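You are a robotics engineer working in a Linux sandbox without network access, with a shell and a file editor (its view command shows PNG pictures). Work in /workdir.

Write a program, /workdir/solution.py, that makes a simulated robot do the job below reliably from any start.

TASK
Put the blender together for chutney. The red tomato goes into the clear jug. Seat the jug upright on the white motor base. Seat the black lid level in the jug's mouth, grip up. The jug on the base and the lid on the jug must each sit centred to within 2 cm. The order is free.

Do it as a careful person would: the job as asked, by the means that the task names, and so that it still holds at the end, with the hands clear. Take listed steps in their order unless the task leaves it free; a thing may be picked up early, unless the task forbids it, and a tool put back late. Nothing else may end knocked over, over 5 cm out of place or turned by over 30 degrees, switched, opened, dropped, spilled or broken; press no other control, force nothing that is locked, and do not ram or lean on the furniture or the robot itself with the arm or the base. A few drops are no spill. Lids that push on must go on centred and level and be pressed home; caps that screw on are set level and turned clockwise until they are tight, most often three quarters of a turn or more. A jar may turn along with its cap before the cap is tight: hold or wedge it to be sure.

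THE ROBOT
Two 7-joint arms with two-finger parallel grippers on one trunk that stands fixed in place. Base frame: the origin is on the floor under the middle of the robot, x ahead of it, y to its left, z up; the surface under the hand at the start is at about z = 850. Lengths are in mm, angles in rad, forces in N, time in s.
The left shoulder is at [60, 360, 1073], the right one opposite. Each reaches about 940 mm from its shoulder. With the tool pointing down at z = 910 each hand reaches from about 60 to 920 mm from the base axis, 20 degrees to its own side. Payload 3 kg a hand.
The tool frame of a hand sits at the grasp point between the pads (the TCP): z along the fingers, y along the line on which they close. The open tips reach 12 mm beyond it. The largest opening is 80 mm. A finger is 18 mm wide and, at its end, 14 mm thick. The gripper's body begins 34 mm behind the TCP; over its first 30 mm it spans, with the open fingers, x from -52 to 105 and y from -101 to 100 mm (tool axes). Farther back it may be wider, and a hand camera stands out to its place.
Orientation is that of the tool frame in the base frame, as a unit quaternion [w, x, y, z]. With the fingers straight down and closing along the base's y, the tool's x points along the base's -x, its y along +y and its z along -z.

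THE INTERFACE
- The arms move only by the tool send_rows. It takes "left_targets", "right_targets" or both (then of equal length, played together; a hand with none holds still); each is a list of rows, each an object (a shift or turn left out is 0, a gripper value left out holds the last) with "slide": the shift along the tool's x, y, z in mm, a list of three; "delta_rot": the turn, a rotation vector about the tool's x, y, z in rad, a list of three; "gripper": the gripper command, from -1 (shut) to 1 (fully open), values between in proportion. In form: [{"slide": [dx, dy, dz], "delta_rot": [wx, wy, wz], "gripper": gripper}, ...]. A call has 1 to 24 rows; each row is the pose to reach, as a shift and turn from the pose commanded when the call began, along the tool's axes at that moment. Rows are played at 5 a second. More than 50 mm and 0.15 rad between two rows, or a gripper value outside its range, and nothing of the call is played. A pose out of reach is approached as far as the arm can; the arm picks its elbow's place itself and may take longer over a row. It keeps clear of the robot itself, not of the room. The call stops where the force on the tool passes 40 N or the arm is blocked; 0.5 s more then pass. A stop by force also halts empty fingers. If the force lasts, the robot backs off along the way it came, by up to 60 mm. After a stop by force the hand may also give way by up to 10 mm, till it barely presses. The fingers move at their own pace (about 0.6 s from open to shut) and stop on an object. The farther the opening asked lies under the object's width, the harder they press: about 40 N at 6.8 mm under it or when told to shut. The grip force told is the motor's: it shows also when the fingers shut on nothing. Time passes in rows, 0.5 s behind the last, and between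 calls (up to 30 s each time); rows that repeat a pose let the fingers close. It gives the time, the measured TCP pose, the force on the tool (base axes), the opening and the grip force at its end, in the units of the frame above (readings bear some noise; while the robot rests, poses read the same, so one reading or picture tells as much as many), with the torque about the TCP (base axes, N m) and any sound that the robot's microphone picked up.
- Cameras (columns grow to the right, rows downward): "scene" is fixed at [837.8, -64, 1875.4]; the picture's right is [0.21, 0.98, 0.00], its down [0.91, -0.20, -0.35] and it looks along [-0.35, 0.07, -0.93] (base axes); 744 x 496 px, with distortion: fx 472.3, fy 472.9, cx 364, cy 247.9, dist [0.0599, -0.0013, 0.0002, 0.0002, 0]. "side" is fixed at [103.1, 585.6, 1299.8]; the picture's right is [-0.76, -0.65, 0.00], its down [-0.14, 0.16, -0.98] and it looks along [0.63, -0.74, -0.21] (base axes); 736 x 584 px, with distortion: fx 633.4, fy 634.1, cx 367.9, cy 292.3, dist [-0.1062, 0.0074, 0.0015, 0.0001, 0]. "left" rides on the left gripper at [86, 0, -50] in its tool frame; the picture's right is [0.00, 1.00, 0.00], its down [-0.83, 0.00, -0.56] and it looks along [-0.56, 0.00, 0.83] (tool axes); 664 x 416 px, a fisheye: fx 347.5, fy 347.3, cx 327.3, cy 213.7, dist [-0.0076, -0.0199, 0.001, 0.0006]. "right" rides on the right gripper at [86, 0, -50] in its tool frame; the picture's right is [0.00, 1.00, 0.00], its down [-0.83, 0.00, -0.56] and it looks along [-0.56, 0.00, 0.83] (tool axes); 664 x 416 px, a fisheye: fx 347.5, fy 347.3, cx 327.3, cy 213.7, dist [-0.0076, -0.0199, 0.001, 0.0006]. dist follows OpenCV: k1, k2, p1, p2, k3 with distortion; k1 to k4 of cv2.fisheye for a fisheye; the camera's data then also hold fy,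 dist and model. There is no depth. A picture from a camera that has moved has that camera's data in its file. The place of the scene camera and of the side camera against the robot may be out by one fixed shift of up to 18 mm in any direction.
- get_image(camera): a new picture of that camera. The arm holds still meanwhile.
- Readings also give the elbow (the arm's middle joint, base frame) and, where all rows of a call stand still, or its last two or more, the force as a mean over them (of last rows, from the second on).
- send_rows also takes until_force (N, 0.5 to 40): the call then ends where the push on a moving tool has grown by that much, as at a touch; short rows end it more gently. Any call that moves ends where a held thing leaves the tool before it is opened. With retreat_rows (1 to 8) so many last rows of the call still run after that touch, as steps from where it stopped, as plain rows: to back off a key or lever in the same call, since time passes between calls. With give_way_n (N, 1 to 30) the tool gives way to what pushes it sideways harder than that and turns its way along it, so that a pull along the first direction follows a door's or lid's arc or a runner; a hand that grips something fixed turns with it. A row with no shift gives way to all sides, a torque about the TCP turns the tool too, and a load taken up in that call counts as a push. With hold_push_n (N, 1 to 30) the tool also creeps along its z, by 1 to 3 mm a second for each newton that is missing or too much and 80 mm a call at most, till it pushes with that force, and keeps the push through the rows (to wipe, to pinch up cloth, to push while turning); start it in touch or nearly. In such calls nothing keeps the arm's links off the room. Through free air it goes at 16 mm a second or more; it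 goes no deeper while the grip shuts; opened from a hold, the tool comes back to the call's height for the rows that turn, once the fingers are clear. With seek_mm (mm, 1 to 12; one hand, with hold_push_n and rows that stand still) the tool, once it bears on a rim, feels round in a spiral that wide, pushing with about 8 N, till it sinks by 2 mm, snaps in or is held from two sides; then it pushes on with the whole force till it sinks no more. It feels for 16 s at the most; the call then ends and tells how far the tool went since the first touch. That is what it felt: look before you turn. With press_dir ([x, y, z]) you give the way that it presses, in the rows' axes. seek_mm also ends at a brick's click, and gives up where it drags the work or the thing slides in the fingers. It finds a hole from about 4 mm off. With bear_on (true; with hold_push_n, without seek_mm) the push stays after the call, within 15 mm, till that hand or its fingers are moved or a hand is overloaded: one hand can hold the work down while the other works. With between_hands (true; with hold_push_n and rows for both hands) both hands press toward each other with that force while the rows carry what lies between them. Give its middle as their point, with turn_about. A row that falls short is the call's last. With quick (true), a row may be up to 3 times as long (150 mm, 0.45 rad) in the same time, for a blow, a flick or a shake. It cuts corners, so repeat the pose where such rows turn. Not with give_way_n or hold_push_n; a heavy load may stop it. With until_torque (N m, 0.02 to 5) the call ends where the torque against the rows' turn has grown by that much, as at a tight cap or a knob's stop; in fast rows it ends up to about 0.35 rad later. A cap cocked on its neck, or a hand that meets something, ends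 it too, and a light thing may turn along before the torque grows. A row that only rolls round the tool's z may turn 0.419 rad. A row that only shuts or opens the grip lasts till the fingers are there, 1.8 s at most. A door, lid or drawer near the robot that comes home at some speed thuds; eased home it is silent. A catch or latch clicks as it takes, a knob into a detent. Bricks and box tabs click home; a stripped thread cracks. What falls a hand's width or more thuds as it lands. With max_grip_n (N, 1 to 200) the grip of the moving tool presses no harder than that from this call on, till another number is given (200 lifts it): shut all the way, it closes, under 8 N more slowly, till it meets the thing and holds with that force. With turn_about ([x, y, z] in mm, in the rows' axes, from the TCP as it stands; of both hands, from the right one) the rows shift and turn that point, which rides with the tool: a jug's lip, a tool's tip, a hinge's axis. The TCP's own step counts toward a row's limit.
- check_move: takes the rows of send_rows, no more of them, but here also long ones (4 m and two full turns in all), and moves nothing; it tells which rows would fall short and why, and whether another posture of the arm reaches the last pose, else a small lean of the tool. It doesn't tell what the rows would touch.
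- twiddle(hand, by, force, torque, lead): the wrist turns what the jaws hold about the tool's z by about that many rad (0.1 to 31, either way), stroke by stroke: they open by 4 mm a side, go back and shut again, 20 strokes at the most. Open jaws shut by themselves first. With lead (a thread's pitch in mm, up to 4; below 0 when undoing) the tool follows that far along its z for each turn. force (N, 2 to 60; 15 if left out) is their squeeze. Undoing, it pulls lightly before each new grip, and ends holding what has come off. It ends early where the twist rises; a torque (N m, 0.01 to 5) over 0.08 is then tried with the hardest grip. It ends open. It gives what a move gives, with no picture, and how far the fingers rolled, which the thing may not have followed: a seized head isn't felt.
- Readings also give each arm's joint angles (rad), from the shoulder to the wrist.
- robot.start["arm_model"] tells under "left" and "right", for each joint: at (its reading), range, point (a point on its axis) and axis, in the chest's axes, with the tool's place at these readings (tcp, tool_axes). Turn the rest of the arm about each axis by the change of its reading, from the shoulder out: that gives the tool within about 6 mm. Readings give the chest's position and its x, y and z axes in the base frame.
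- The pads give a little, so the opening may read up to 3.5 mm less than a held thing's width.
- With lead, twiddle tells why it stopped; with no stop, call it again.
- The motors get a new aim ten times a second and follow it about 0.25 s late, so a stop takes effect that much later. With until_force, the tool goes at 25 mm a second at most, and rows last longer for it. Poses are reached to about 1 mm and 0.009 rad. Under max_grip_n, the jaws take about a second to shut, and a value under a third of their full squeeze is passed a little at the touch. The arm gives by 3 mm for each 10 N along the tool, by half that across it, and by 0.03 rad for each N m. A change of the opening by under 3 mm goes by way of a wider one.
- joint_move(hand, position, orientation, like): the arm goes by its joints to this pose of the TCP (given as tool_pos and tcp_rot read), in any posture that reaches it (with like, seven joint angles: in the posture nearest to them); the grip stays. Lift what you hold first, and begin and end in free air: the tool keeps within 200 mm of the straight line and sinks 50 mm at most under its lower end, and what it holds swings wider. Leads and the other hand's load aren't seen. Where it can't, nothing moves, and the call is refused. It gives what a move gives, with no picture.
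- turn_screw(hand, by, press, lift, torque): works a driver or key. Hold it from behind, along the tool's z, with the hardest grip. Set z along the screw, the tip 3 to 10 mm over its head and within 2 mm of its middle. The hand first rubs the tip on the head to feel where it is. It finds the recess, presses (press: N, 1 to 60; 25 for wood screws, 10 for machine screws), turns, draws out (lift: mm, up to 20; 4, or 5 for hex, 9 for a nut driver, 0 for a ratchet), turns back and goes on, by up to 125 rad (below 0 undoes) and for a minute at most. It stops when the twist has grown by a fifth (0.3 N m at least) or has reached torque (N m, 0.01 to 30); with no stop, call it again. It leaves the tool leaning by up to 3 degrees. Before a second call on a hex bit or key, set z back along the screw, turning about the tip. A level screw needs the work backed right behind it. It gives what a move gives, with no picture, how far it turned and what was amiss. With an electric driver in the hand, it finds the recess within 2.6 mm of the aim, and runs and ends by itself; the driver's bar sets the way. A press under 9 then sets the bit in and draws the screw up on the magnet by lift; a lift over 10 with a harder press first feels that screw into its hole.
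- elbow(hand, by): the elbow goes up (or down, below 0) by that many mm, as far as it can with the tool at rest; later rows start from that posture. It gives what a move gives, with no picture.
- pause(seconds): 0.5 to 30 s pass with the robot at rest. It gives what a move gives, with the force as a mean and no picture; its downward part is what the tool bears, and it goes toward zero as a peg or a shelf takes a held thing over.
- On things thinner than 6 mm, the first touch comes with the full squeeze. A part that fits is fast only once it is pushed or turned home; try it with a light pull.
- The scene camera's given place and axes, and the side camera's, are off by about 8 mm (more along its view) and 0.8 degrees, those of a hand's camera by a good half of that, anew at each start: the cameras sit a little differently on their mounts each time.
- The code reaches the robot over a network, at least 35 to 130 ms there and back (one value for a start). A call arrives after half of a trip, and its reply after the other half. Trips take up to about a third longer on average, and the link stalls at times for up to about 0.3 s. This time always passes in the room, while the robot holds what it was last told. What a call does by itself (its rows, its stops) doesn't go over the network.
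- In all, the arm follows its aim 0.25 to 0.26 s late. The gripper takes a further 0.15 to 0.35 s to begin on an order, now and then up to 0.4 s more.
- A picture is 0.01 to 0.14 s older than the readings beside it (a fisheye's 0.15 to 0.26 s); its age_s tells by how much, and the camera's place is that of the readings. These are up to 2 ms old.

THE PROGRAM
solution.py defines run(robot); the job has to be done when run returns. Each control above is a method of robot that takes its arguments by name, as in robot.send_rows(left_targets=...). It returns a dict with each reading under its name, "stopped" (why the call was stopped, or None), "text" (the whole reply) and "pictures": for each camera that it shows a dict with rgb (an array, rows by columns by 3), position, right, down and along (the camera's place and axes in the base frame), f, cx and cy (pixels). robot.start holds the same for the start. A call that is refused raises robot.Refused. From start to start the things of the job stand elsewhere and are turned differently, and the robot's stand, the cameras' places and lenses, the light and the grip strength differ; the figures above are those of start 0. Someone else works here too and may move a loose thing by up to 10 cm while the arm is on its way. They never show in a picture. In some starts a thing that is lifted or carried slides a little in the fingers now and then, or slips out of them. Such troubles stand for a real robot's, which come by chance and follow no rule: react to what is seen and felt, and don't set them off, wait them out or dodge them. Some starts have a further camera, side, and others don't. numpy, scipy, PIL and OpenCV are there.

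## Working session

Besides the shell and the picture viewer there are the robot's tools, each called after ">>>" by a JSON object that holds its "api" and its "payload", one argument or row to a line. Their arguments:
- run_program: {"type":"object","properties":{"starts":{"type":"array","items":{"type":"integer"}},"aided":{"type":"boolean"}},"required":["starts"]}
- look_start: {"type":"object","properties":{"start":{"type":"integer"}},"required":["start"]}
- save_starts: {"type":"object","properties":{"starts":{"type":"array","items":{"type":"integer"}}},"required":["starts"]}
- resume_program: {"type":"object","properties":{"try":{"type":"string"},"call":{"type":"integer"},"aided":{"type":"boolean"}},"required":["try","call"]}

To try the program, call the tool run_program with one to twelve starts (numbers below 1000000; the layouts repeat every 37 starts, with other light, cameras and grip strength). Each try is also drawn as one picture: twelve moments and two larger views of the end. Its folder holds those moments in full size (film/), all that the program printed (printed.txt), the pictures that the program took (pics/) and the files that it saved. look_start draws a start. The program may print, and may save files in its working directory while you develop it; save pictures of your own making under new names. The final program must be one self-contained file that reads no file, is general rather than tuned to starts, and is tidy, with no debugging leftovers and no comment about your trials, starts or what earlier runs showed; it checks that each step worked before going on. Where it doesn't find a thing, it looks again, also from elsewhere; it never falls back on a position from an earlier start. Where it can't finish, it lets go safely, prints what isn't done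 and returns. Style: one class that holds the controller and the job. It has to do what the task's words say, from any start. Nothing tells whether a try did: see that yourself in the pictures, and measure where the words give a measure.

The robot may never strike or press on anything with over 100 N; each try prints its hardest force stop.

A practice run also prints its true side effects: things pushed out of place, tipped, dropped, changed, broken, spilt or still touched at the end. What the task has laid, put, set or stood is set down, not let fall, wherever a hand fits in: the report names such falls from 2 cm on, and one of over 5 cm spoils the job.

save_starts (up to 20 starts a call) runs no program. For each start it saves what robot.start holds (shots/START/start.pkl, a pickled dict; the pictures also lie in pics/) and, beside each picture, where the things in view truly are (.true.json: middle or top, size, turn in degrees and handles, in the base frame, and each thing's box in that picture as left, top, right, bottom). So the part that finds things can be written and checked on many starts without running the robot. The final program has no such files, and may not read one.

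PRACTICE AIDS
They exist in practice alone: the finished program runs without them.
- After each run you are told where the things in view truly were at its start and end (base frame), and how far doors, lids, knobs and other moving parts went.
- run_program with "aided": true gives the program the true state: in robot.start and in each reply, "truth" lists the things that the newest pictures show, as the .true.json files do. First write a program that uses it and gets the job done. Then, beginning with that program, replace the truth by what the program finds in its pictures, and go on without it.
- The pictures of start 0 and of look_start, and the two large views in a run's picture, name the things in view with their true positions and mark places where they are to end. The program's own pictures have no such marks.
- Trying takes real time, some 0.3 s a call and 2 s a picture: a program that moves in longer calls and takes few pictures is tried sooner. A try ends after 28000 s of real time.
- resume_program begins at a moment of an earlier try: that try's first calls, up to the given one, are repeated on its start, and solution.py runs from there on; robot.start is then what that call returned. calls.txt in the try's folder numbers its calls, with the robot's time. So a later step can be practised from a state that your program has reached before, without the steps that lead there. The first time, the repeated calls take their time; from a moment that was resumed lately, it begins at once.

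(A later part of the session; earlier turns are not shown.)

```bash
cd /workdir; ls; ls dev; wc -l dev/*.py solution.py; cat dev/p1_head.py dev/p2_geo.py
```

```text
dev
pics
runs
shots
solution.py
start0
viz
cam.py
e1.py
e2.py
e3.py
e4.py
kettle_probe.py
kin.py
lib.py
mont.py
offplan.py
ov.py
p1_head.py
p2_geo.py
p4_ctl.py
pr.sh
proto.py
r1.py
sheet.py
tr.py
   40 dev/cam.py
   13 dev/e1.py
   27 dev/e2.py
   13 dev/e3.py
   20 dev/e4.py
    8 dev/kettle_probe.py
   19 dev/kin.py
   62 dev/lib.py
    9 dev/mont.py
   13 dev/offplan.py
   20 dev/ov.py
   33 dev/p1_head.py
  111 dev/p2_geo.py
  211 dev/p4_ctl.py
  111 dev/proto.py
    2 dev/r1.py
   14 dev/sheet.py
   16 dev/tr.py
  468 solution.py
 1210 total
"""Puts the blender together: tomato into the jug, jug onto the motor base, lid into the jug.

Lengths are in mm and angles in rad, in the robot's base frame. A hand pose is a vector
(x, y, z, yaw, lean, roll): yaw is the side on which the hand camera stands, lean tips the fingers
from straight down toward that side, and roll tips the line on which they close.
"""
import cv2
import numpy as np
from scipy.optimize import least_squares
from scipy.spatial.transform import Rotation

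X, Y, Z = np.eye(3)
DEG = np.pi / 180
HANDS = ("right", "left")

# Sizes of the things; heights count from the surface that a thing stands on.
COUNTER = 850.0
TOMATO_RADIUS, TOMATO_MIDDLE = 32.0, 26.0
JUG_HEIGHT, RIM_RADIUS, WALL_RADIUS, WALL_TAPER = 205.0, 70.0, 67.5, 2.5 * DEG
BASE_HEIGHT = 150.0
LID_RADIUS, LID_TOP, LID_PLUG = 72.0, 25.0, 12.0

# Upright cylinders that cover each thing: (offset toward its handle, radius, height).
SHAPES = {
    "tomato": [(0, 34, 60)],
    "jug": [(0, 72, 206), (100, 20, 188)],
    "lid": [(0, 74, 26), (0, 28, 40)],
    "base": [(0, 104, 110), (0, 76, 132), (0, 58, 150)],
    "kettle": [(0, 92, 60), (0, 80, 225), (0, 20, 248), (105, 26, 212), (-75, 22, 215)],
    "timer": [(0, 34, 66)],
}
COMPASS = np.stack([np.cos(np.arange(24) * 15 * DEG), np.sin(np.arange(24) * 15 * DEG)], 1)
WORST_COST = 25.0


# ---------------------------------------------------------------- poses and arm geometry

def wrap(angle):
    return (angle + np.pi) % (2 * np.pi) - np.pi


def heading(angle):
    """Level unit vectors at these angles."""
    return np.stack([np.cos(angle), np.sin(angle), np.zeros_like(angle, float)], -1)


def turn(axis, angle):
    """Rotation matrices about one unit axis, for any array of angles."""
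    k = np.cross(np.eye(3), axis)
    angle = np.asarray(angle, float)[..., None, None]
    return np.eye(3) + np.sin(angle) * k + (1 - np.cos(angle)) * (k @ k)


def make_pose(point, yaw, lean=0.0, roll=0.0):
    point = np.asarray(point, float)
    return np.stack(np.broadcast_arrays(*np.moveaxis(point, -1, 0), yaw, lean, roll), -1)


def shifted(pose, shift):
    shift = np.asarray(shift, float)
    return pose + np.concatenate([shift, np.zeros_like(shift)], -1)


def at_height(pose, z):
    return shifted(pose, (z - pose[..., 2:3]) * Z)


def tool_axes(pose):
    """The tool's axes, as the columns of a matrix."""
    return turn(Z, pose[..., 3]) @ turn(X, pose[..., 5]) @ turn(Y, -pose[..., 4]) * [1, -1, -1]


def pose_of(point, axes):
    roll = np.arcsin(np.clip(-axes[2, 1], -1, 1))
    yaw = np.arctan2(axes[0, 1], -axes[1, 1])
    fingers = (turn(Z, yaw) @ turn(X, roll)).T @ axes[:, 2]
    return make_pose(point, yaw, np.arctan2(fingers[0], -fingers[2]), roll)


def forward(arm, joints):
    """TCP, tool axes, joint points and joint axes for a batch of postures."""
    rot, shift = np.tile(np.eye(3), (len(joints), 1, 1)), np.zeros((len(joints), 3))
    points, axes = [], []
    for k, (point, axis) in enumerate(zip(arm["points"], arm["axes"])):
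        points.append(rot @ point + shift)
        axes.append(rot @ axis)
        rot = rot @ turn(axis, joints[:, k] - arm["at"][k])
        shift = points[-1] - rot @ point
    return rot @ arm["tcp"] + shift, rot @ arm["tool"], np.stack(points, 1), np.stack(axes, 1)


def follow(arm, joints, point, axes, steps):
    """Moves postures to tool poses by the least joint motion, as the arm's own control does."""
    for _ in range(steps):
        tcp, tool, points, joint_axes = forward(arm, joints)
        jacobian = np.concatenate([np.cross(joint_axes, tcp[:, None] - points) / 1000, joint_axes], 2)
        twist = Rotation.from_matrix(axes @ tool.transpose(0, 2, 1)).as_rotvec()
        error = np.concatenate([(point - tcp) / 1000, twist], 1)
        normal = jacobian.transpose(0, 2, 1) @ jacobian + 1e-4 * np.eye(6)
        step = (jacobian @ np.linalg.solve(normal, error[..., None]))[..., 0]
        step /= np.maximum(1, np.abs(step).max(1, keepdims=True) / 0.5)
        joints = np.clip(joints + step, arm["low"], arm["high"])
    return joints


# Spheres (x, y, z, radius) in the tool frame: open fingers, body, cameras, wrist.
FINGER_SPHERES = 4
HAND_SPHERES = np.array(
    [[0, side * y, z, r] for side in (-1, 1) for y, z, r in ((46, 0, 11), (54, -22, 12))]
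    + [[0, y, z, r] for y in (-80, -40, 0, 40, 80) for z, r in ((-54, 20), (-78, 28))]
    + [[94, 0, -62, 25], [58, 0, -88, 13], [-46, 0, -70, 22], [0, 0, -130, 48], [0, 0, -200, 52],
       [0, 0, -245, 50], [-40, 40, -132, 34], [40, -40, -132, 34]], float)
ARM_RADII = np.array([65, 65, 64, 64, 62, 60, 48, 48, 58, 58.0])


def body_spheres(arm, joints, load=None):
    """Centres and radii of spheres that cover hand and arm, then those of the load."""
    tcp, tool, points, axes = forward(arm, joints)
    elbow, wrist = points[:, 3], points[:, 4]
    forearm = axes[:, 4] * np.sign(np.sum(axes[:, 4] * (wrist - elbow), 1, keepdims=True))
    links = [points[:, 2], (points[:, 1] + points[:, 2]) / 2, elbow + 35 * axes[:, 3],
             elbow - 35 * axes[:, 3], wrist - 330 * forearm, wrist - 230 * forearm]
    links += [wrist - back * forearm + side * axes[:, 5]
              for back, side in ((110, 45), (110, -45), (0, 50), (0, -50))]
    to_base = tool.transpose(0, 2, 1)
    centres = [tcp[:, None] + HAND_SPHERES[:, :3] @ to_base, np.stack(links, 1)]
    radii = [HAND_SPHERES[:, 3], ARM_RADII]
    if load is not None:
        centres.append(tcp[:, None] + load[..., :3] @ to_base)
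        radii.append(load[0, :, 3])
    return np.concatenate(centres, 1), np.concatenate(radii), tcp


def clearance(centres, radii, columns):
    """Least gap between spheres and upright cylinders (x, y, radius, top), for each cylinder."""
    beside = np.hypot(centres[..., 0, None] - columns[:, 0], centres[..., 1, None] - columns[:, 1])
    beside, above = beside - columns[:, 2], centres[..., 2, None] - columns[:, 3]
    gap = np.hypot(np.maximum(beside, 0), np.maximum(above, 0)) + np.minimum(np.maximum(beside, above), 0)
    return (gap - radii[:, None]).min(1)


def grid(*values):
    """All combinations of the values, as flat arrays."""
    return [g.ravel() for g in np.meshgrid(*[np.asarray(v, float) for v in values], indexing="ij")]
```

```bash
cd /workdir; cat dev/p4_ctl.py dev/proto.py dev/r1.py
```

```text
class BlenderJob:
    """Drives the two arms and does the job."""

    def __init__(self, robot):
        self.robot = robot
        self.reading = robot.start
        self.things = {}
        chest, chest_axes = np.array(robot.start["chest position"]), np.array(robot.start["chest axes"])
        self.arms, self.home, self.roomy = {}, {}, []
        for hand in HANDS:
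            model = robot.start["arm_model"][hand]
            axes = np.array(model["axis"]) @ chest_axes
            low, high = np.array(model["range"]).T
            self.arms[hand] = dict(
                at=np.array(model["at"]), low=low, high=high,
                points=chest + np.array(model["point"]) @ chest_axes,
                axes=axes / np.linalg.norm(axes, axis=1, keepdims=True),
                tcp=chest + np.array(model["tcp"]) @ chest_axes,
                tool=Rotation.from_matrix((np.array(model["tool_axes"]) @ chest_axes).T).as_matrix())
            centres, radii, _ = body_spheres(self.arms[hand], self.joints(hand)[None])
            self.roomy += [(*c[:2], r) for c, r in zip(centres[0], radii)]
            self.roomy.append((*self.shoulder(hand)[:2], 100.0))

    # ------------------------------------------------------------ readings and motion

    def call(self, name, **arguments):
        reply = getattr(self.robot, name)(**arguments)
        if "clock" in reply:
            self.reading = reply
        return reply

    def joints(self, hand):
        return np.array(self.reading[f"{hand}_joint angles"], float)

    def shoulder(self, hand):
        return self.arms[hand]["points"][0]

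    def frame(self, hand):
        """The measured TCP and tool axes."""
        w, x, y, z = self.reading[f"{hand}_tcp_rot"]
        return np.array(self.reading[f"{hand}_tool_pos"], float), Rotation.from_quat([x, y, z, w]).as_matrix()

    def pose(self, hand):
        return pose_of(*self.frame(hand))

    def opening(self, hand):
        return self.reading[f"{hand}_opening"]

    def push(self, hand):
        """The mean upward force on the resting tool; a load makes it negative."""
        return self.call("pause", seconds=1.0)[f"{hand}_contact_force"][2]

    def send(self, hand, poses, **options):
        point, axes = self.frame(hand)
        twists = Rotation.from_matrix(axes.T @ tool_axes(poses)).as_rotvec()
        rows = [{"slide": slide.tolist(), "delta_rot": twist.tolist()}
                for slide, twist in zip((poses[:, :3] - point) @ axes, twists)]
        return self.call("send_rows", **{f"{hand}_targets": rows}, **options)["stopped"]

    def span(self, hand, goal):
        start = self.pose(hand)
        way = goal - start
        way[3] = wrap(way[3])
        return start, way

    def move(self, hand, goal, step=36.0):
        """Goes to a pose in a straight line, easing in and out; tells whether it arrived."""
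        for _ in range(8):
            start, way = self.span(hand, goal)
            length = max(np.linalg.norm(way[:3]), 330 * np.abs(way[3:]).sum()) / step
            pieces = max(1, np.ceil(length / 18))
            pace = np.array([0.3, 0.7] + [1] * int(length / pieces) + [0.6, 0.25, 0, 0])
            if self.send(hand, start + np.outer(np.cumsum(pace) / pace.sum() / pieces, way)):
                return False
            if pieces == 1:
                return np.linalg.norm(self.pose(hand)[:3] - goal[:3]) < 10
        return False

    def feel(self, hand, goal, force, step=3.0):
        """Creeps toward a pose; tells whether the tool met something on the way."""
        for _ in range(8):
            start, way = self.span(hand, goal)
            count = max(1, int(np.ceil(np.linalg.norm(way[:3]) / step)))
            shares = np.minimum(np.arange(1, min(count + 2, 24) + 1) / count, 1)
            if self.send(hand, start + np.outer(shares, way), until_force=force):
                return True
            if shares[-1] == 1:
                break
        return False

    def bear_down(self, hand, force):
        """From a touch, sinks until the tool presses down with this force."""
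        for _ in range(8):
            missing = force - self.push(hand)
            if missing < 1.5:
                return True
            pose = shifted(self.pose(hand), -min(0.3 + missing / 5, 2.5) * Z)
            self.send(hand, np.array([pose] * 3))
        return False

    def grip(self, hand, opening, force=200):
        rows = [{"gripper": opening / 40 - 1}] * (7 if force < 200 else 3)
        self.call("send_rows", **{f"{hand}_targets": rows}, max_grip_n=force)

    def swing(self, hand, pose, joints):
        """Goes by the joints to a pose in free air, in the given posture."""
        x, y, z, w = Rotation.from_matrix(tool_axes(pose)).as_quat()
        try:
            reply = self.call("joint_move", hand=hand, position=pose[:3].tolist(),
                              orientation=[w, x, y, z], like=joints.tolist())
        except self.robot.Refused as e:
            print('refused', e)
            return False
        return not reply["stopped"]

    # ------------------------------------------------------------ planning

    def columns(self, without=()):
        """The things as upright cylinders (x, y, radius, top), each with its thing's name."""
        found = []
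        for name, thing in self.things.items():
            if name in without:
                continue
            for reach, radius, top in SHAPES[name]:
                x, y, z = thing["at"] + reach * heading(thing.get("handle", 0.0))
                found.append((x, y, radius, z + top))
        return np.array(found).reshape(-1, 4)

    def strain(self, hand, joints, columns, room, load=None):
        """The cost of postures: near things, near joint limits, or outside the room known free."""
        arm = self.arms[hand]
        centres, radii, _ = body_spheres(arm, joints, load)
        cost = np.zeros(len(joints))
        if len(columns):
            cost += ((np.maximum(0, 28 - clearance(centres, radii, columns).min(1)) / 12) ** 3)
        bulk = slice(FINGER_SPHERES, len(HAND_SPHERES) + len(ARM_RADII))
        low = (centres[:, bulk, 2] - radii[bulk]).min(1) - COUNTER
        cost += (np.maximum(0, 22 - low) / 8) ** 3
        beyond = (centres[..., :2] @ COMPASS.T + radii[:, None] - room).max((1, 2))
        cost += (np.maximum(0, beyond) / 55) ** 3
        slack = np.minimum(joints - arm["low"], arm["high"] - joints).min(1)
        cost += (np.maximum(0, 0.5 - slack) / 0.22) ** 3
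        return cost + (np.maximum(0, 1.0 - joints[:, 3]) / 0.2) ** 3

    def seeds(self, hand, first, swivel):
        """Postures from which to solve for these poses, the elbow swung aside by swivel."""
        arm = self.arms[hand]
        sense = np.sign(arm["axes"][:, 2])
        aim, rest = first[:, :3] - self.shoulder(hand), arm["tcp"] - self.shoulder(hand)
        bearing = np.arctan2(aim[:, 1], aim[:, 0])
        rest_turn = np.arctan2(rest[1], rest[0]) - pose_of(arm["tcp"], arm["tool"])[3]
        joints = np.tile([0, 0.3, 0, 1.7, 0, 1.2, 0], (len(first), 1))
        joints[:, 0], joints[:, 2] = (bearing + swivel) * sense[0], -swivel * sense[2]
        middle = (arm["low"][6] + arm["high"][6]) / 2
        joints[:, 6] = middle + wrap(arm["at"][6] + (first[:, 3] - bearing + rest_turn) * sense[6] - middle)
        return np.clip(joints, arm["low"], arm["high"])

    def in_reach(self, hand, routes):
        aim = routes[..., :3] - self.shoulder(hand)
        fingers = tool_axes(routes)[..., 2]
        aim = aim - 207 * fingers
        along = np.sum(aim * fingers, -1)
        across = np.linalg.norm(aim - along[..., None] * fingers, axis=-1)
        return (np.hypot(along, across - 88) < 716).all(1)

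    def plan(self, hands, routes, costs, columns, loads=None, carried=(), here=False):
        """Plays routes (n, poses, 6) on the arm model and gives the best, or None.

        columns holds the obstacles of each leg. loads are spheres that ride in the tool frame on
        the legs in carried. The routes begin from a posture of choice, or from the present one.
        """
        discs = np.array(self.roomy + [c[:3] for c in self.columns()])
        room = (discs[:, :2] @ COMPASS.T + discs[:, 2:]).max(0)
        best = None
        for hand in hands:
            arm, now = self.arms[hand], self.joints(hand)
            index, swivel = grid(np.flatnonzero(self.in_reach(hand, routes)), [0] if here else [-0.9, 0, 0.9])
            index = index.astype(int)
            if not len(index):
                continue
            first = routes[index, 0]
            joints = np.tile(now, (len(index), 1))
            cost = np.zeros(len(index))
            if not here:
                joints = follow(arm, self.seeds(hand, first, swivel), first[:, :3], tool_axes(first), 12)
                for share in np.linspace(0.15, 1, 7):
                    cost = np.maximum(cost, self.strain(hand, now + share * (joints - now), self.columns(), room))
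            entry = joints
            for leg in range(routes.shape[1] - 1):
                way = routes[index, leg + 1] - routes[index, leg]
                count = int(np.ceil(max(np.linalg.norm(way[:, :3], axis=1).max() / 45, np.abs(way[:, 3:]).max() / 0.25, 1)))
                for share in np.arange(1, count + 1) / count:
                    pose = routes[index, leg] + share * (routes[index, leg + 1] - routes[index, leg])
                    joints = follow(arm, joints, pose[:, :3], tool_axes(pose), 3)
                    missed = np.linalg.norm(forward(arm, joints)[0] - pose[:, :3], axis=1) > 3
                    load = loads[index] if leg in carried else None
                    cost = np.maximum(cost, self.strain(hand, joints, columns[leg], room, load) + 1e3 * missed)
                    keep = cost + costs[index] < (best["cost"] if best else WORST_COST)
                    index, joints, entry, cost = index[keep], joints[keep], entry[keep], cost[keep]
                    if not len(index):
                        break
                if not len(index):
                    break
            if len(index):
                total = cost + costs[index] + 0.03 * np.abs(entry - now).sum(1)
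                k = np.argmin(total)
                if best is None or total[k] < best["cost"]:
                    best = dict(hand=hand, route=routes[index[k]], joints=entry[k], cost=total[k], index=index[k], last=joints[k])
        return best

    # ---- routes
    def tomato_plan(self):
        tom, jug = self.things["tomato"]["at"] + TOMATO_MIDDLE * Z, self.things["jug"]["at"]
        rim = jug[2] + JUG_HEIGHT
        best=None
        for lean0, lean1 in ((0,0),(20,0),(-20,0),(20,20),(-20,-20),(32,32)):
            yaw, change = grid(np.arange(0, 360, 15) * DEG, np.arange(-90, 91, 30) * DEG)
            grasp = make_pose(tom, yaw, lean0*DEG)
            over = make_pose([jug[0], jug[1], rim + 55], yaw + change, lean1*DEG)
            routes = np.stack([at_height(grasp, rim + 75), grasp, at_height(grasp, rim + 55), over, at_height(over, rim+20)], 1)
            c = self.columns(["tomato"])
            p = self.plan(HANDS, routes, 0.15*np.abs(change) + (abs(lean0)+abs(lean1))/25, [c]*4)
            if p and (best is None or p['cost']<best['cost']): best=p
            if best and best['cost']<1.5: break
        return best

    def jug_plan(self, leans=(0, 15, 25, 35, 42, 49, 55)):
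        jug, base = self.things["jug"], self.things["base"]["at"]
        best=None
        for lean in np.array(leans)*DEG:
            bias=(lean/(28*DEG))**2
            if best and best['cost']<bias: break
            yaw, side, change = grid(np.arange(0, 360, 15) * DEG, [-1, 1], np.arange(-120, 121, 15) * DEG)
            ok = np.abs(wrap(yaw + side*np.pi/2 - jug["handle"])) > 35*DEG
            yaw, side, change = yaw[ok], side[ok], change[ok]
            depth = min(18, 34*np.cos(lean) - 16*np.sin(lean) - 4)
            def hold(foot, yaw): return make_pose(foot + WALL_RADIUS*heading(yaw + side*np.pi/2) + (JUG_HEIGHT-depth)*Z, yaw, lean, -side*WALL_TAPER)
            grasp, seat = hold(jug["at"], yaw), hold(base + BASE_HEIGHT*Z, yaw+change)
            over = shifted(seat, 30*Z)
            routes = np.stack([shifted(grasp, 110*Z), grasp, at_height(grasp, over[:,2:3]), over, seat], 1)
            ring=np.c_[44*heading(np.arange(8)*np.pi/4)+9*Z,np.full(8,9.)]
            sph=np.vstack([ring,[[0,0,85,64],[0,0,150,70],[108,0,100,13],[108,0,165,13]]])
            world=jug["at"]+sph[:,:3]@turn(Z,jug["handle"]).T
            loads=np.concatenate([(world-grasp[:,None,:3])@tool_axes(grasp), np.broadcast_to(sph[:,3:],(len(yaw),len(sph),1))],-1)
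            c=self.columns(["jug","tomato"]); c2=self.columns(["jug","tomato","base"])
            p=self.plan(HANDS,routes,bias+0.15*np.abs(change),[c,c2,c,c2],loads,(1,2,3))
            if p and (best is None or p['cost']<best['cost']): best=p; best['side']=side[p['index']]
        return best

    def lid_plan(self, leans=(0, 15, 25, 35, 42, 49, 55, 62)):
        lid, jug = self.things["lid"]["at"], self.things["jug"]["at"]
        best=None
        for lean in np.array(leans)*DEG:
            bias=(lean/(32*DEG))**2
            if best and best['cost']<bias: break
            yaw, change = grid(np.arange(0, 360, 15) * DEG, np.arange(-135, 136, 15) * DEG)
            up = LID_TOP + 12*np.cos(lean)+9*np.sin(lean)+1.5
            back = 0.5*(12*np.sin(lean)-9*np.cos(lean))*(lean>0.3)
            def hold(foot,yaw): return make_pose(foot+up*Z-back*heading(yaw),yaw,lean)
            grasp, seat = hold(lid,yaw), hold(jug+(JUG_HEIGHT-LID_PLUG)*Z,yaw+change)
            over=shifted(seat,(LID_PLUG+18)*Z)
            routes=np.stack([at_height(grasp,1130),grasp,at_height(grasp,over[:,2:3]),over,seat],1)
            sph=np.c_[60*heading(np.arange(12)*np.pi/6)+13*Z,np.full(12,13.)]
            loads=np.concatenate([(lid+sph[:,:3]-grasp[:,None,:3])@tool_axes(grasp), np.broadcast_to(sph[:,3:],(len(yaw),len(sph),1))],-1)
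            c=self.columns(["lid","tomato"]); c2=self.columns(["lid","tomato","jug"])
            p=self.plan(HANDS,routes,bias+0.15*np.abs(change),[c,c,c2,c2],loads,(2,))
            if p and (best is None or p['cost']<best['cost']): best=p
        return best

    def see(self, *cams):
        for cam in cams:
            rep=self.call('get_image',camera=cam); self.absorb(rep.get('truth',[]))
            self.pics.append(dict(cam=cam,pic=rep['pictures'][cam],truth=dict(self.T),read={k:v for k,v in rep.items() if k not in('pictures','truth')})); pickle.dump(self.pics,open('pics.pkl','wb'))
    def absorb(self,truth):
        for t in truth: self.T[t['name']+('_top' if 'top' in t else '')]=t
        T=self.T; th=self.things
        th['tomato']=dict(at=np.array(T['tomato']['centre'])-26*Z)
        a,b=np.array(T['blender jug_top']['top']),np.array(T["blender jug's rim_top"]['top']); u=(b-a)/np.linalg.norm(b-a)
        th['jug']=dict(at=a-22*u,up=u,handle=T['blender jug']['yaw']*DEG)
        th['lid']=dict(at=np.array(T['blender lid']['centre'])-19*Z)
        th['base']=dict(at=np.array(T["blender's base_top"]['top'])-150*Z)
        if 'kettle' in T:
            k=T['kettle']; a=k['yaw']*DEG; c=np.array(k['handles'][0])-108*heading(a); c[2]=850; th['kettle']=dict(at=c,handle=a)
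    def st(self,h,tag):
        l=self.reading; p=self.pose(h); print(tag,'t',l['clock'],p[:3].round(1),(p[3:]/DEG).round(1),'F',l[h+'_contact_force'],'T',l[h+'_ft_torque'],'op',l[h+'_opening'],'J',self.joints(h).round(2),(l['stopped'] or '')[:70],l.get('heard',''))
    def show(self,n):
        if n=='jug': j=self.things['jug']; print('   jug',j['at'].round(1),(j['up'][:2]/DEG).round(1),round(j['handle']/DEG))
        else: t=self.T['blender lid']; print('   lid',t['centre'],t['tilt'],t['foot_top_z'])
    def tell(self,p):
        print('plan',p['hand'],round(p['cost'],2),(p['route'][1,3:]/DEG).round(),(p['route'][-1,3:]/DEG).round(),p['joints'].round(2),p['last'].round(2))
    def park(self,h):
        pose=make_pose(self.shoulder(h)*[1,.9,0]+[340,0,1320],np.pi); q=follow(self.arms[h],self.seeds(h,pose[None],0),pose[None,:3],tool_axes(pose[None]),15)[0]; self.swing(h,pose,q)
    def do_tomato(self):
        p=self.tomato_plan(); self.tell(p); h=p['hand']; r=p['route']
        if h=='right': self.park('left')
        self.swing(h,r[0],p['joints']); self.see(h); self.move(h,shifted(r[1],70*Z)); self.see(h); self.feel(h,r[1],5,5); self.grip(h,0,15); self.st(h,'tomato')
        self.move(h,r[2]); self.see(h); self.move(h,r[3]); self.see(h); self.move(h,r[4]); self.feel(h,at_height(r[4],1015),3); self.st(h,'mouth'); self.move(h,shifted(self.pose(h),2*Z)); self.grip(h,80); self.move(h,shifted(r[3],20*Z)); self.see(h); self.park(h)
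    def do_jug(self):
        p=self.jug_plan(); self.tell(p); h=p['hand']; r=p['route']
        self.swing(h,r[0],p['joints']); self.grip(h,46); self.see(h); self.move(h,shifted(r[1],35*Z)); self.see(h); self.feel(h,r[1],5,4); self.st(h,'rim'); self.grip(h,0); self.st(h,'shut'); self.see('scene'); self.show('jug')
        self.move(h,shifted(r[1],20*Z),8); print('weight',self.push(h)); self.st(h,'lifted'); self.see(h,'side'); self.show('jug')
        self.move(h,r[2],25); self.see(h); self.show('jug'); self.move(h,r[3],25); self.st(h,'over'); self.see(h,'scene','side','left'); self.show('jug')
        for k in range(2):
            j=self.things['jug']; tcp,ax=self.frame(h); fix=Rotation.from_rotvec(np.cross(j['up'],Z)).as_matrix()
            goal=pose_of(self.things['base']['at']+(BASE_HEIGHT+12)*Z+fix@(tcp-j['at']),fix@ax)
            self.move(h,goal,10); self.st(h,'aligned'); self.see(h); self.show('jug')
        self.feel(h,shifted(goal,-30*Z),4,2); self.st(h,'touch'); self.bear_down(h,2); self.st(h,'borne'); self.see(h); self.show('jug'); self.grip(h,40); self.move(h,shifted(self.pose(h),45*Z),12); self.st(h,'clear'); self.see(h,'side','scene'); self.show('jug'); print(self.things['base']); self.grip(h,80)
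        q=self.pose(h); self.move(h,at_height(shifted(q,(self.shoulder(h)-q[:3])*0.2),1290)); self.see(h)
    def do_lid(self):
        p=self.lid_plan(); self.tell(p); h=p['hand']; r=p['route']
        self.swing(h,r[0],p['joints']); self.see(h); self.move(h,shifted(r[1],70*Z)); self.see(h); self.move(h,shifted(r[1],22*Z)); self.feel(h,shifted(r[1],-6*Z),3,2); self.st(h,'lid top'); print('planned',r[1,2]); self.move(h,shifted(self.pose(h),1*Z)); self.see('side'); self.grip(h,0); self.st(h,'shut')
        self.move(h,r[2]); self.see(h); self.show('lid'); self.move(h,r[3]); self.st(h,'over'); self.see(h,'side','scene'); self.show('lid')
        off=self.things['jug']['at']-self.things['lid']['at']; off[2]=0; print('off',off)
        self.move(h,shifted(self.pose(h),off),10); self.feel(h,shifted(self.pose(h),-40*Z),3,2); self.st(h,'touch'); self.see(h); self.show('lid'); self.bear_down(h,10); self.st(h,'pressed'); self.see('side'); self.show('lid'); self.show('jug')
        self.move(h,shifted(self.pose(h),2*Z)); self.grip(h,80); self.move(h,shifted(self.pose(h),35*Z),12); self.see(h); q=self.pose(h); self.move(h,at_height(shifted(q,(self.shoulder(h)-q[:3])*0.2),1300)); self.see(h,'side','scene'); self.show('lid'); self.show('jug')

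import pickle,time
def begin(robot):
    np.set_printoptions(suppress=True,linewidth=200)
    j=BlenderJob(robot); j.T={}; j.pics=[]; j.absorb(robot.start['truth']); j.see('left','right','scene'); print(list(j.things)); return j
def run(robot):
    j=begin(robot); j.do_tomato(); j.do_jug(); j.do_lid()
```

>>> {"api": "run_program", "payload": {
  "starts": [15],
  "aided": true
}}

```text
start 15: the program ran to its end; ended at 139 s after 98 calls; force stops 0; side effects: none; picture: runs/010_start15/film.png
truly, at the start (base frame, mm): tomato middle [782.0, 219.0, 876.0]; blender jug top [723.0, 11.0, 872.0], turned 0.0 degrees; blender jug middle [748.0, 11.0, 953.0], turned 0.0 degrees; blender's base top [938.0, -194.0, 1000.0], turned -98.0 degrees; blender lid middle [655.0, -269.0, 869.0], turned -102.0 degrees; blender jug's rim top [723.0, 11.0, 1055.0], turned 90.0 degrees
truly, at the end (base frame, mm): tomato middle [939.0, -194.0, 1048.0]; blender jug top [938.0, -194.0, 1022.0], turned -1.0 degrees; blender jug middle [963.0, -195.0, 1103.0], turned -1.0 degrees; blender's base top [938.0, -194.0, 1000.0], turned -98.0 degrees; blender lid middle [936.0, -194.0, 1212.0], turned -57.0 degrees; blender jug's rim top [938.0, -194.0, 1205.0], turned 89.0 degrees; blender drive middle [938.0, -194.0, 996.0], turned to -0.0 degrees (shut 0.0, open 180.0); blender plug middle [1088.0, -320.0, 1160.0], turned -90.0 degrees; blender cord middle [965.0, -307.0, 982.0]; blender middle [938.0, -194.0, 925.0], turned 172.0 degrees; blender speed dial middle [951.0, -102.0, 935.0], turned to 0.0 degrees (shut 0.0, open 120.0)
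truly, parts that move: kettle lid turns from 0 (shut) to 82 (open) degrees: -0 at the start, -0 to -0 on the way, -0 at the end; kettle switch turns from 0 (shut) to 14 (open) degrees: 0 at the start, 0 to 0 on the way, 0 at the end; timer dial turns from 0 (shut) to 355 (open) degrees: 0 at the start, 0 to 0 on the way, 0 at the end; kitchen scale tare button slides from 0 (shut) to 2 (open) mm: -0 at the start, -0 to -0 on the way, -0 at the end; blender speed dial turns from 0 (shut) to 120 (open) degrees: 0 at the start, 0 to 0 on the way, 0 at the end; blender drive turns from 0 (shut) to 180 (open) degrees: -0 at the start, -0 to -0 on the way, -0 at the end
2.5 ]  
   jug [ 929.9 -219.8 1023.2] [2.8 7.2] -1
aligned t 62.1 [ 917.6 -258.4 1211.1] [-15.2  49.8  10. ] F [-0.6, -0.2, -8.0] T [-0.52, 0.2, 0.04] op 7.6 J [ 0.14  0.65 -0.02  1.1  -0.36  0.55 -2.44]  
   jug [ 934.6 -200.8 1009. ] [0.9 2.2] -1
aligned t 64.1 [ 918.  -259.1 1211.4] [-15.2  49.9  12.2] F [0.7, 0.1, -8.4] T [-0.56, 0.29, 0.0] op 7.7 J [ 0.13  0.65  0.    1.12 -0.34  0.52 -2.43]  
   jug [ 936.8 -195.1 1011. ] [0.6 0.3] -1
touch t 66.6 [ 917.5 -259.8 1199.8] [-15.2  50.3  12.6] F [-0.3, 0.3, -7.6] T [-0.51, 0.2, 0.0] op 7.7 J [ 0.13  0.64 -0.01  1.16 -0.35  0.47 -2.41] stopped in row 9 (right hand): the force on the tool changed by as muc 
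borne t 73.6 [ 916.7 -259.7 1199.4] [-15.2  50.5  12.8] F [0.7, -0.7, 1.9] T [-0.43, 0.13, 0.0] op 7.6 J [ 0.13  0.64 -0.01  1.17 -0.35  0.46 -2.4 ]  
   jug [ 938.1 -193.9 1000. ] [-0.3 -0.3] -1
clear t 79.7 [ 917.6 -259.9 1241. ] [-15.   50.4  12.9] F [0.2, -0.8, -0.6] T [0.0, -0.03, -0.01] op 39.7 J [ 0.12  0.65  0.02  1.05 -0.33  0.58 -2.45]  
   jug [ 938. -194. 1000.] [0. 0.] -1
{'at': array([ 938., -194.,  850.])}
plan right 5.22 [330.  55.   0.] [375.  55.   0.] [ 0.19 -0.1   0.04  2.23 -1.28  0.62 -1.42] [ 0.01  0.8   0.32  0.89 -0.22  0.52 -3.15]
lid top t 94.6 [ 652.8 -268.4  891.3] [-30.3  54.6  -0.3] F [0.6, -0.5, 0.1] T [0.04, 0.0, -0.01] op 79.4 J [ 0.19  0.35  0.04  2.21 -1.87  0.64 -0.71] stopped in row 14 (right hand): the force on the tool changed by as mu 
planned 890.7552856348135
shut t 98.5 [ 652.6 -267.8  892.1] [-30.1  55.   -0.4] F [-0.7, -0.4, -0.1] T [-0.02, -0.03, -0.01] op 50.3 J [ 0.2   0.35  0.04  2.22 -1.88  0.65 -0.7 ]  
   lid [656.0, -271.0, 1241.0] 0 [1221.0, 1261.0]
over t 105.8 [ 934.9 -192.9 1263.7] [15.  55.1  0.2] F [0.1, -0.5, -1.1] T [0.01, 0.02, 0.02] op 50.3 J [ 0.02  0.84  0.36  0.76 -0.25  0.62 -3.15]  
   lid [938.0, -192.0, 1241.0] 1 [1220.0, 1261.0]
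off [ 0. -2.  0.]
touch t 111.7 [ 934.5 -194.8 1235.3] [15.  55.1 -0.1] F [0.3, 0.4, 0.9] T [-0.08, 0.01, 0.0] op 50.3 J [-0.01  0.8   0.36  0.9  -0.26  0.51 -3.14] stopped in row 17 (right hand): the force on the tool changed by as mu 
   lid [937.0, -194.0, 1213.0] 0 [1192.0, 1233.0]
pressed t 129.9 [ 932.8 -194.9 1234.8] [15.2 55.3 -0.3] F [0.8, 0.5, 9.2] T [-0.19, 0.02, 0.09] op 50.3 J [-0.02  0.79  0.36  0.93 -0.26  0.5  -3.14]  
   lid [936.0, -194.0, 1212.0] 0 [1193.0, 1232.0]
   jug [ 938. -194. 1000.] [0. 0.] -1
   lid [936.0, -194.0, 1212.0] 0 [1193.0, 1232.0]
   jug [ 938. -194. 1000.] [0. 0.] -1
```

View /workdir/runs/010_start15/film.png

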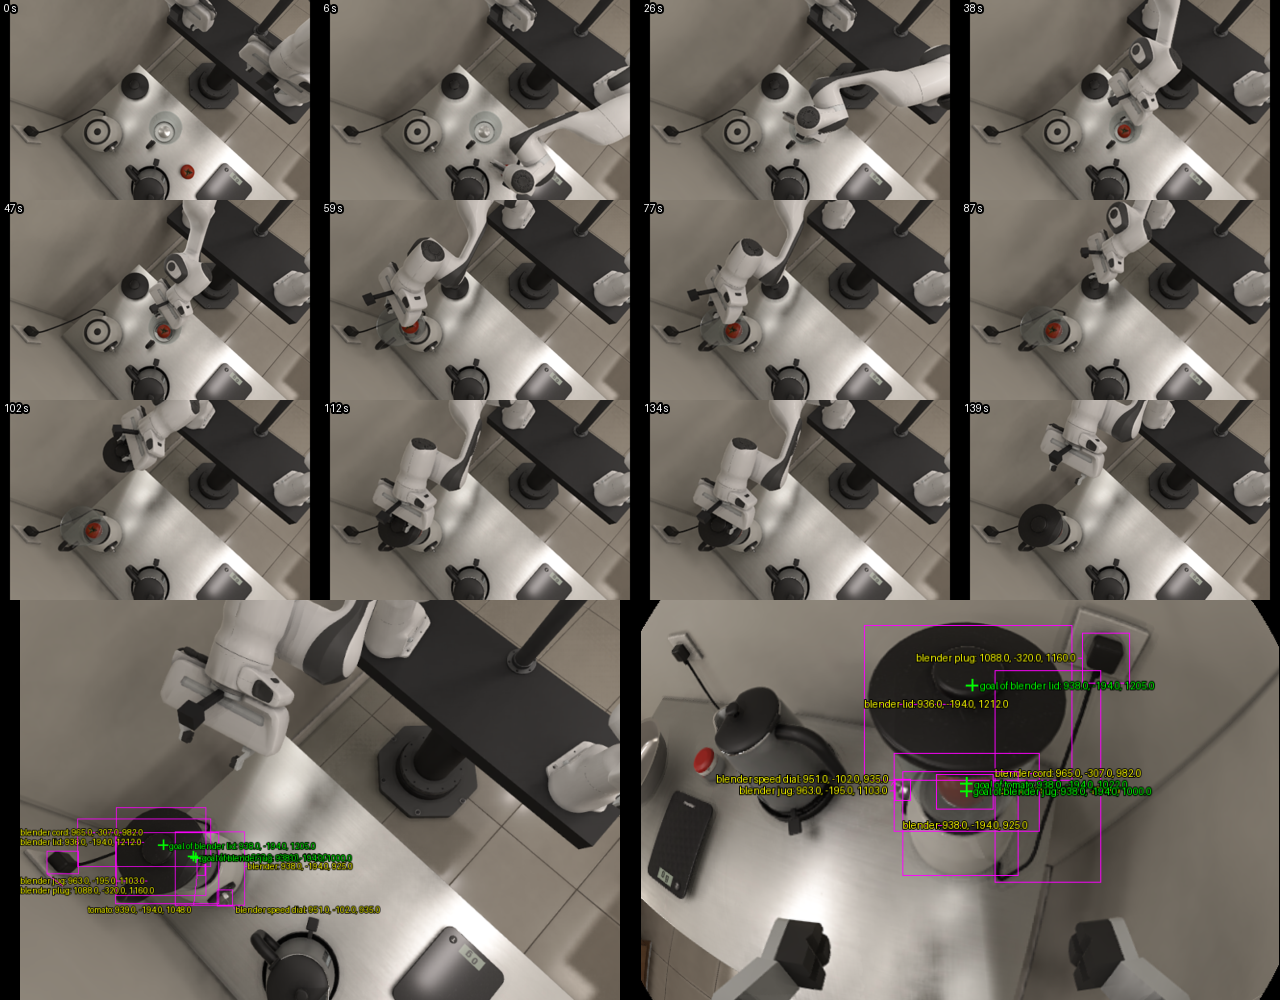

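```bash
cd /workdir; head -30 runs/010_start15/printed.txt | cut -c1-260; ls runs/010_start15 runs/010_start15/pics | head -100
```

```text
['tomato', 'jug', 'lid', 'base']
plan left 4.69 [195.   0.   0.] [195.   0.   0.] [ 0.19  0.67 -0.    0.94  0.    1.53  0.45] [ 0.45  0.71  0.05  1.01 -0.03  1.42  0.76]
tomato t 13.4 [781.7 218.5 876. ] [-164.7   -0.2    0. ] F [-0.5, 0.3, 0.2] T [0.02, 0.02, 0.02] op 60.9 J [ 0.18  0.8   0.03  1.38 -0.02  0.96  0.47]  
mouth t 25.8 [ 722.9   10.3 1021. ] [-165.1    0.1   -0. ] F [0.2, 0.7, 0.0] T [-0.04, -0.01, -0.02] op 60.2 J [ 0.44  0.72  0.08  1.14 -0.05  1.29  0.77] stopped in row 20 (left hand): the force on the tool changed by as muc 
plan right 3.33 [345.  49.   2.] [345.  49.   2.] [ 0.64  0.21 -0.14  1.8  -0.91  0.65 -1.74] [ 0.21  0.7  -0.11  1.05 -0.38  0.62 -2.49]
rim t 45.2 [ 704.6  -55.1 1049. ] [-14.9  49.    2.4] F [-0.5, -0.4, -0.2] T [0.0, 0.01, 0.01] op 45.8 J [ 0.64  0.33 -0.17  1.87 -1.13  0.52 -1.47]  
shut t 47.4 [ 704.9  -55.2 1049.2] [-14.8  48.8   3. ] F [-0.6, 1.5, -0.2] T [0.14, 0.01, 0.07] op 5.5 J [ 0.64  0.33 -0.17  1.87 -1.12  0.51 -1.47]  
   jug [724.   9. 850.] [0. 0.] 0
weight -8.0
lifted t 51.2 [ 704.6  -54.7 1068. ] [-14.8  49.    1.8] F [0.3, -0.4, -8.0] T [-0.43, 0.26, -0.03] op 6.8 J [ 0.64  0.3  -0.16  1.86 -1.09  0.55 -1.53]  
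   jug [715.  -14.6 861.2] [2.5 6.9] -1
   jug [ 716.   -14.4 1022.2] [2.5 6.3] -1
over t 59.2 [ 919.3 -259.2 1229.5] [-15.2  49.1   2.5] F [0.1, 0.2, -7.5] T [-0.43, 0.21, 0.0] op 7.0 J [ 0.18  0.7  -0.04  0.96 -0.4   0.7  -2.5 ]  
   jug [ 929.9 -219.8 1023.2] [2.8 7.2] -1
aligned t 62.1 [ 917.6 -258.4 1211.1] [-15.2  49.8  10. ] F [-0.6, -0.2, -8.0] T [-0.52, 0.2, 0.04] op 7.6 J [ 0.14  0.65 -0.02  1.1  -0.36  0.55 -2.44]  
   jug [ 934.6 -200.8 1009. ] [0.9 2.2] -1
aligned t 64.1 [ 918.  -259.1 1211.4] [-15.2  49.9  12.2] F [0.7, 0.1, -8.4] T [-0.56, 0.29, 0.0] op 7.7 J [ 0.13  0.65  0.    1.12 -0.34  0.52 -2.43]  
   jug [ 936.8 -195.1 1011. ] [0.6 0.3] -1
touch t 66.6 [ 917.5 -259.8 1199.8] [-15.2  50.3  12.6] F [-0.3, 0.3, -7.6] T [-0.51, 0.2, 0.0] op 7.7 J [ 0.13  0.64 -0.01  1.16 -0.35  0.47 -2.41] stopped in row 9 (right hand): the force on the tool changed by as muc 
borne t 73.6 [ 916.7 -259.7 1199.4] [-15.2  50.5  12.8] F [0.7, -0.7, 1.9] T [-0.43, 0.13, 0.0] op 7.6 J [ 0.13  0.64 -0.01  1.17 -0.35  0.46 -2.4 ]  
   jug [ 938.1 -193.9 1000. ] [-0.3 -0.3] -1
clear t 79.7 [ 917.6 -259.9 1241. ] [-15.   50.4  12.9] F [0.2, -0.8, -0.6] T [0.0, -0.03, -0.01] op 39.7 J [ 0.12  0.65  0.02  1.05 -0.33  0.58 -2.45]  
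   jug [ 938. -194. 1000.] [0. 0.] -1
{'at': array([ 938., -194.,  850.])}
plan right 5.22 [330.  55.   0.] [375.  55.   0.] [ 0.19 -0.1   0.04  2.23 -1.28  0.62 -1.42] [ 0.01  0.8   0.32  0.89 -0.22  0.52 -3.15]
lid top t 94.6 [ 652.8 -268.4  891.3] [-30.3  54.6  -0.3] F [0.6, -0.5, 0.1] T [0.04, 0.0, -0.01] op 79.4 J [ 0.19  0.35  0.04  2.21 -1.87  0.64 -0.71] stopped in row 14 (right hand): the force on the tool changed by as mu 
planned 890.7552856348135
shut t 98.5 [ 652.6 -267.8  892.1] [-30.1  55.   -0.4] F [-0.7, -0.4, -0.1] T [-0.02, -0.03, -0.01] op 50.3 J [ 0.2   0.35  0.04  2.22 -1.88  0.65 -0.7 ]  
   lid [656.0, -271.0, 1241.0] 0 [1221.0, 1261.0]
over t 105.8 [ 934.9 -192.9 1263.7] [15.  55.1  0.2] F [0.1, -0.5, -1.1] T [0.01, 0.02, 0.02] op 50.3 J [ 0.02  0.84  0.36  0.76 -0.25  0.62 -3.15]  
runs/010_start15:
calls.txt
film
film.png
pics
pics.pkl
printed.txt
solution.py

runs/010_start15/pics:
000_left.json
000_left.png
000_right.json
000_right.png
000_scene.json
000_scene.png
000_side.json
000_side.png
001_left.json
001_left.png
002_right.json
002_right.png
003_scene.json
003_scene.png
005_left.json
005_left.png
008_left.json
008_left.png
013_left.json
013_left.png
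016_left.json
016_left.png
024_left.json
024_left.png
029_right.json
029_right.png
031_right.json
031_right.png
035_scene.json
035_scene.png
038_right.json
038_right.png
039_side.json
039_side.png
042_right.json
042_right.png
044_right.json
044_right.png
045_scene.json
045_scene.png
046_side.json
046_side.png
047_left.json
047_left.png
049_right.json
049_right.png
051_right.json
051_right.png
060_right.json
060_right.png
064_right.json
064_right.png
065_side.json
065_side.png
066_scene.json
066_scene.png
069_right.json
069_right.png
072_right.json
072_right.png
074_right.json
074_right.png
079_side.json
079_side.png
083_right.json
083_right.png
085_right.json
085_right.png
086_side.json
086_side.png
087_scene.json
087_scene.png
091_right.json
091_right.png
107_side.json
107_side.png
112_right.json
112_right.png
114_right.json
114_right.png
115_side.json
115_side.png
116_scene.json
116_scene.png
```

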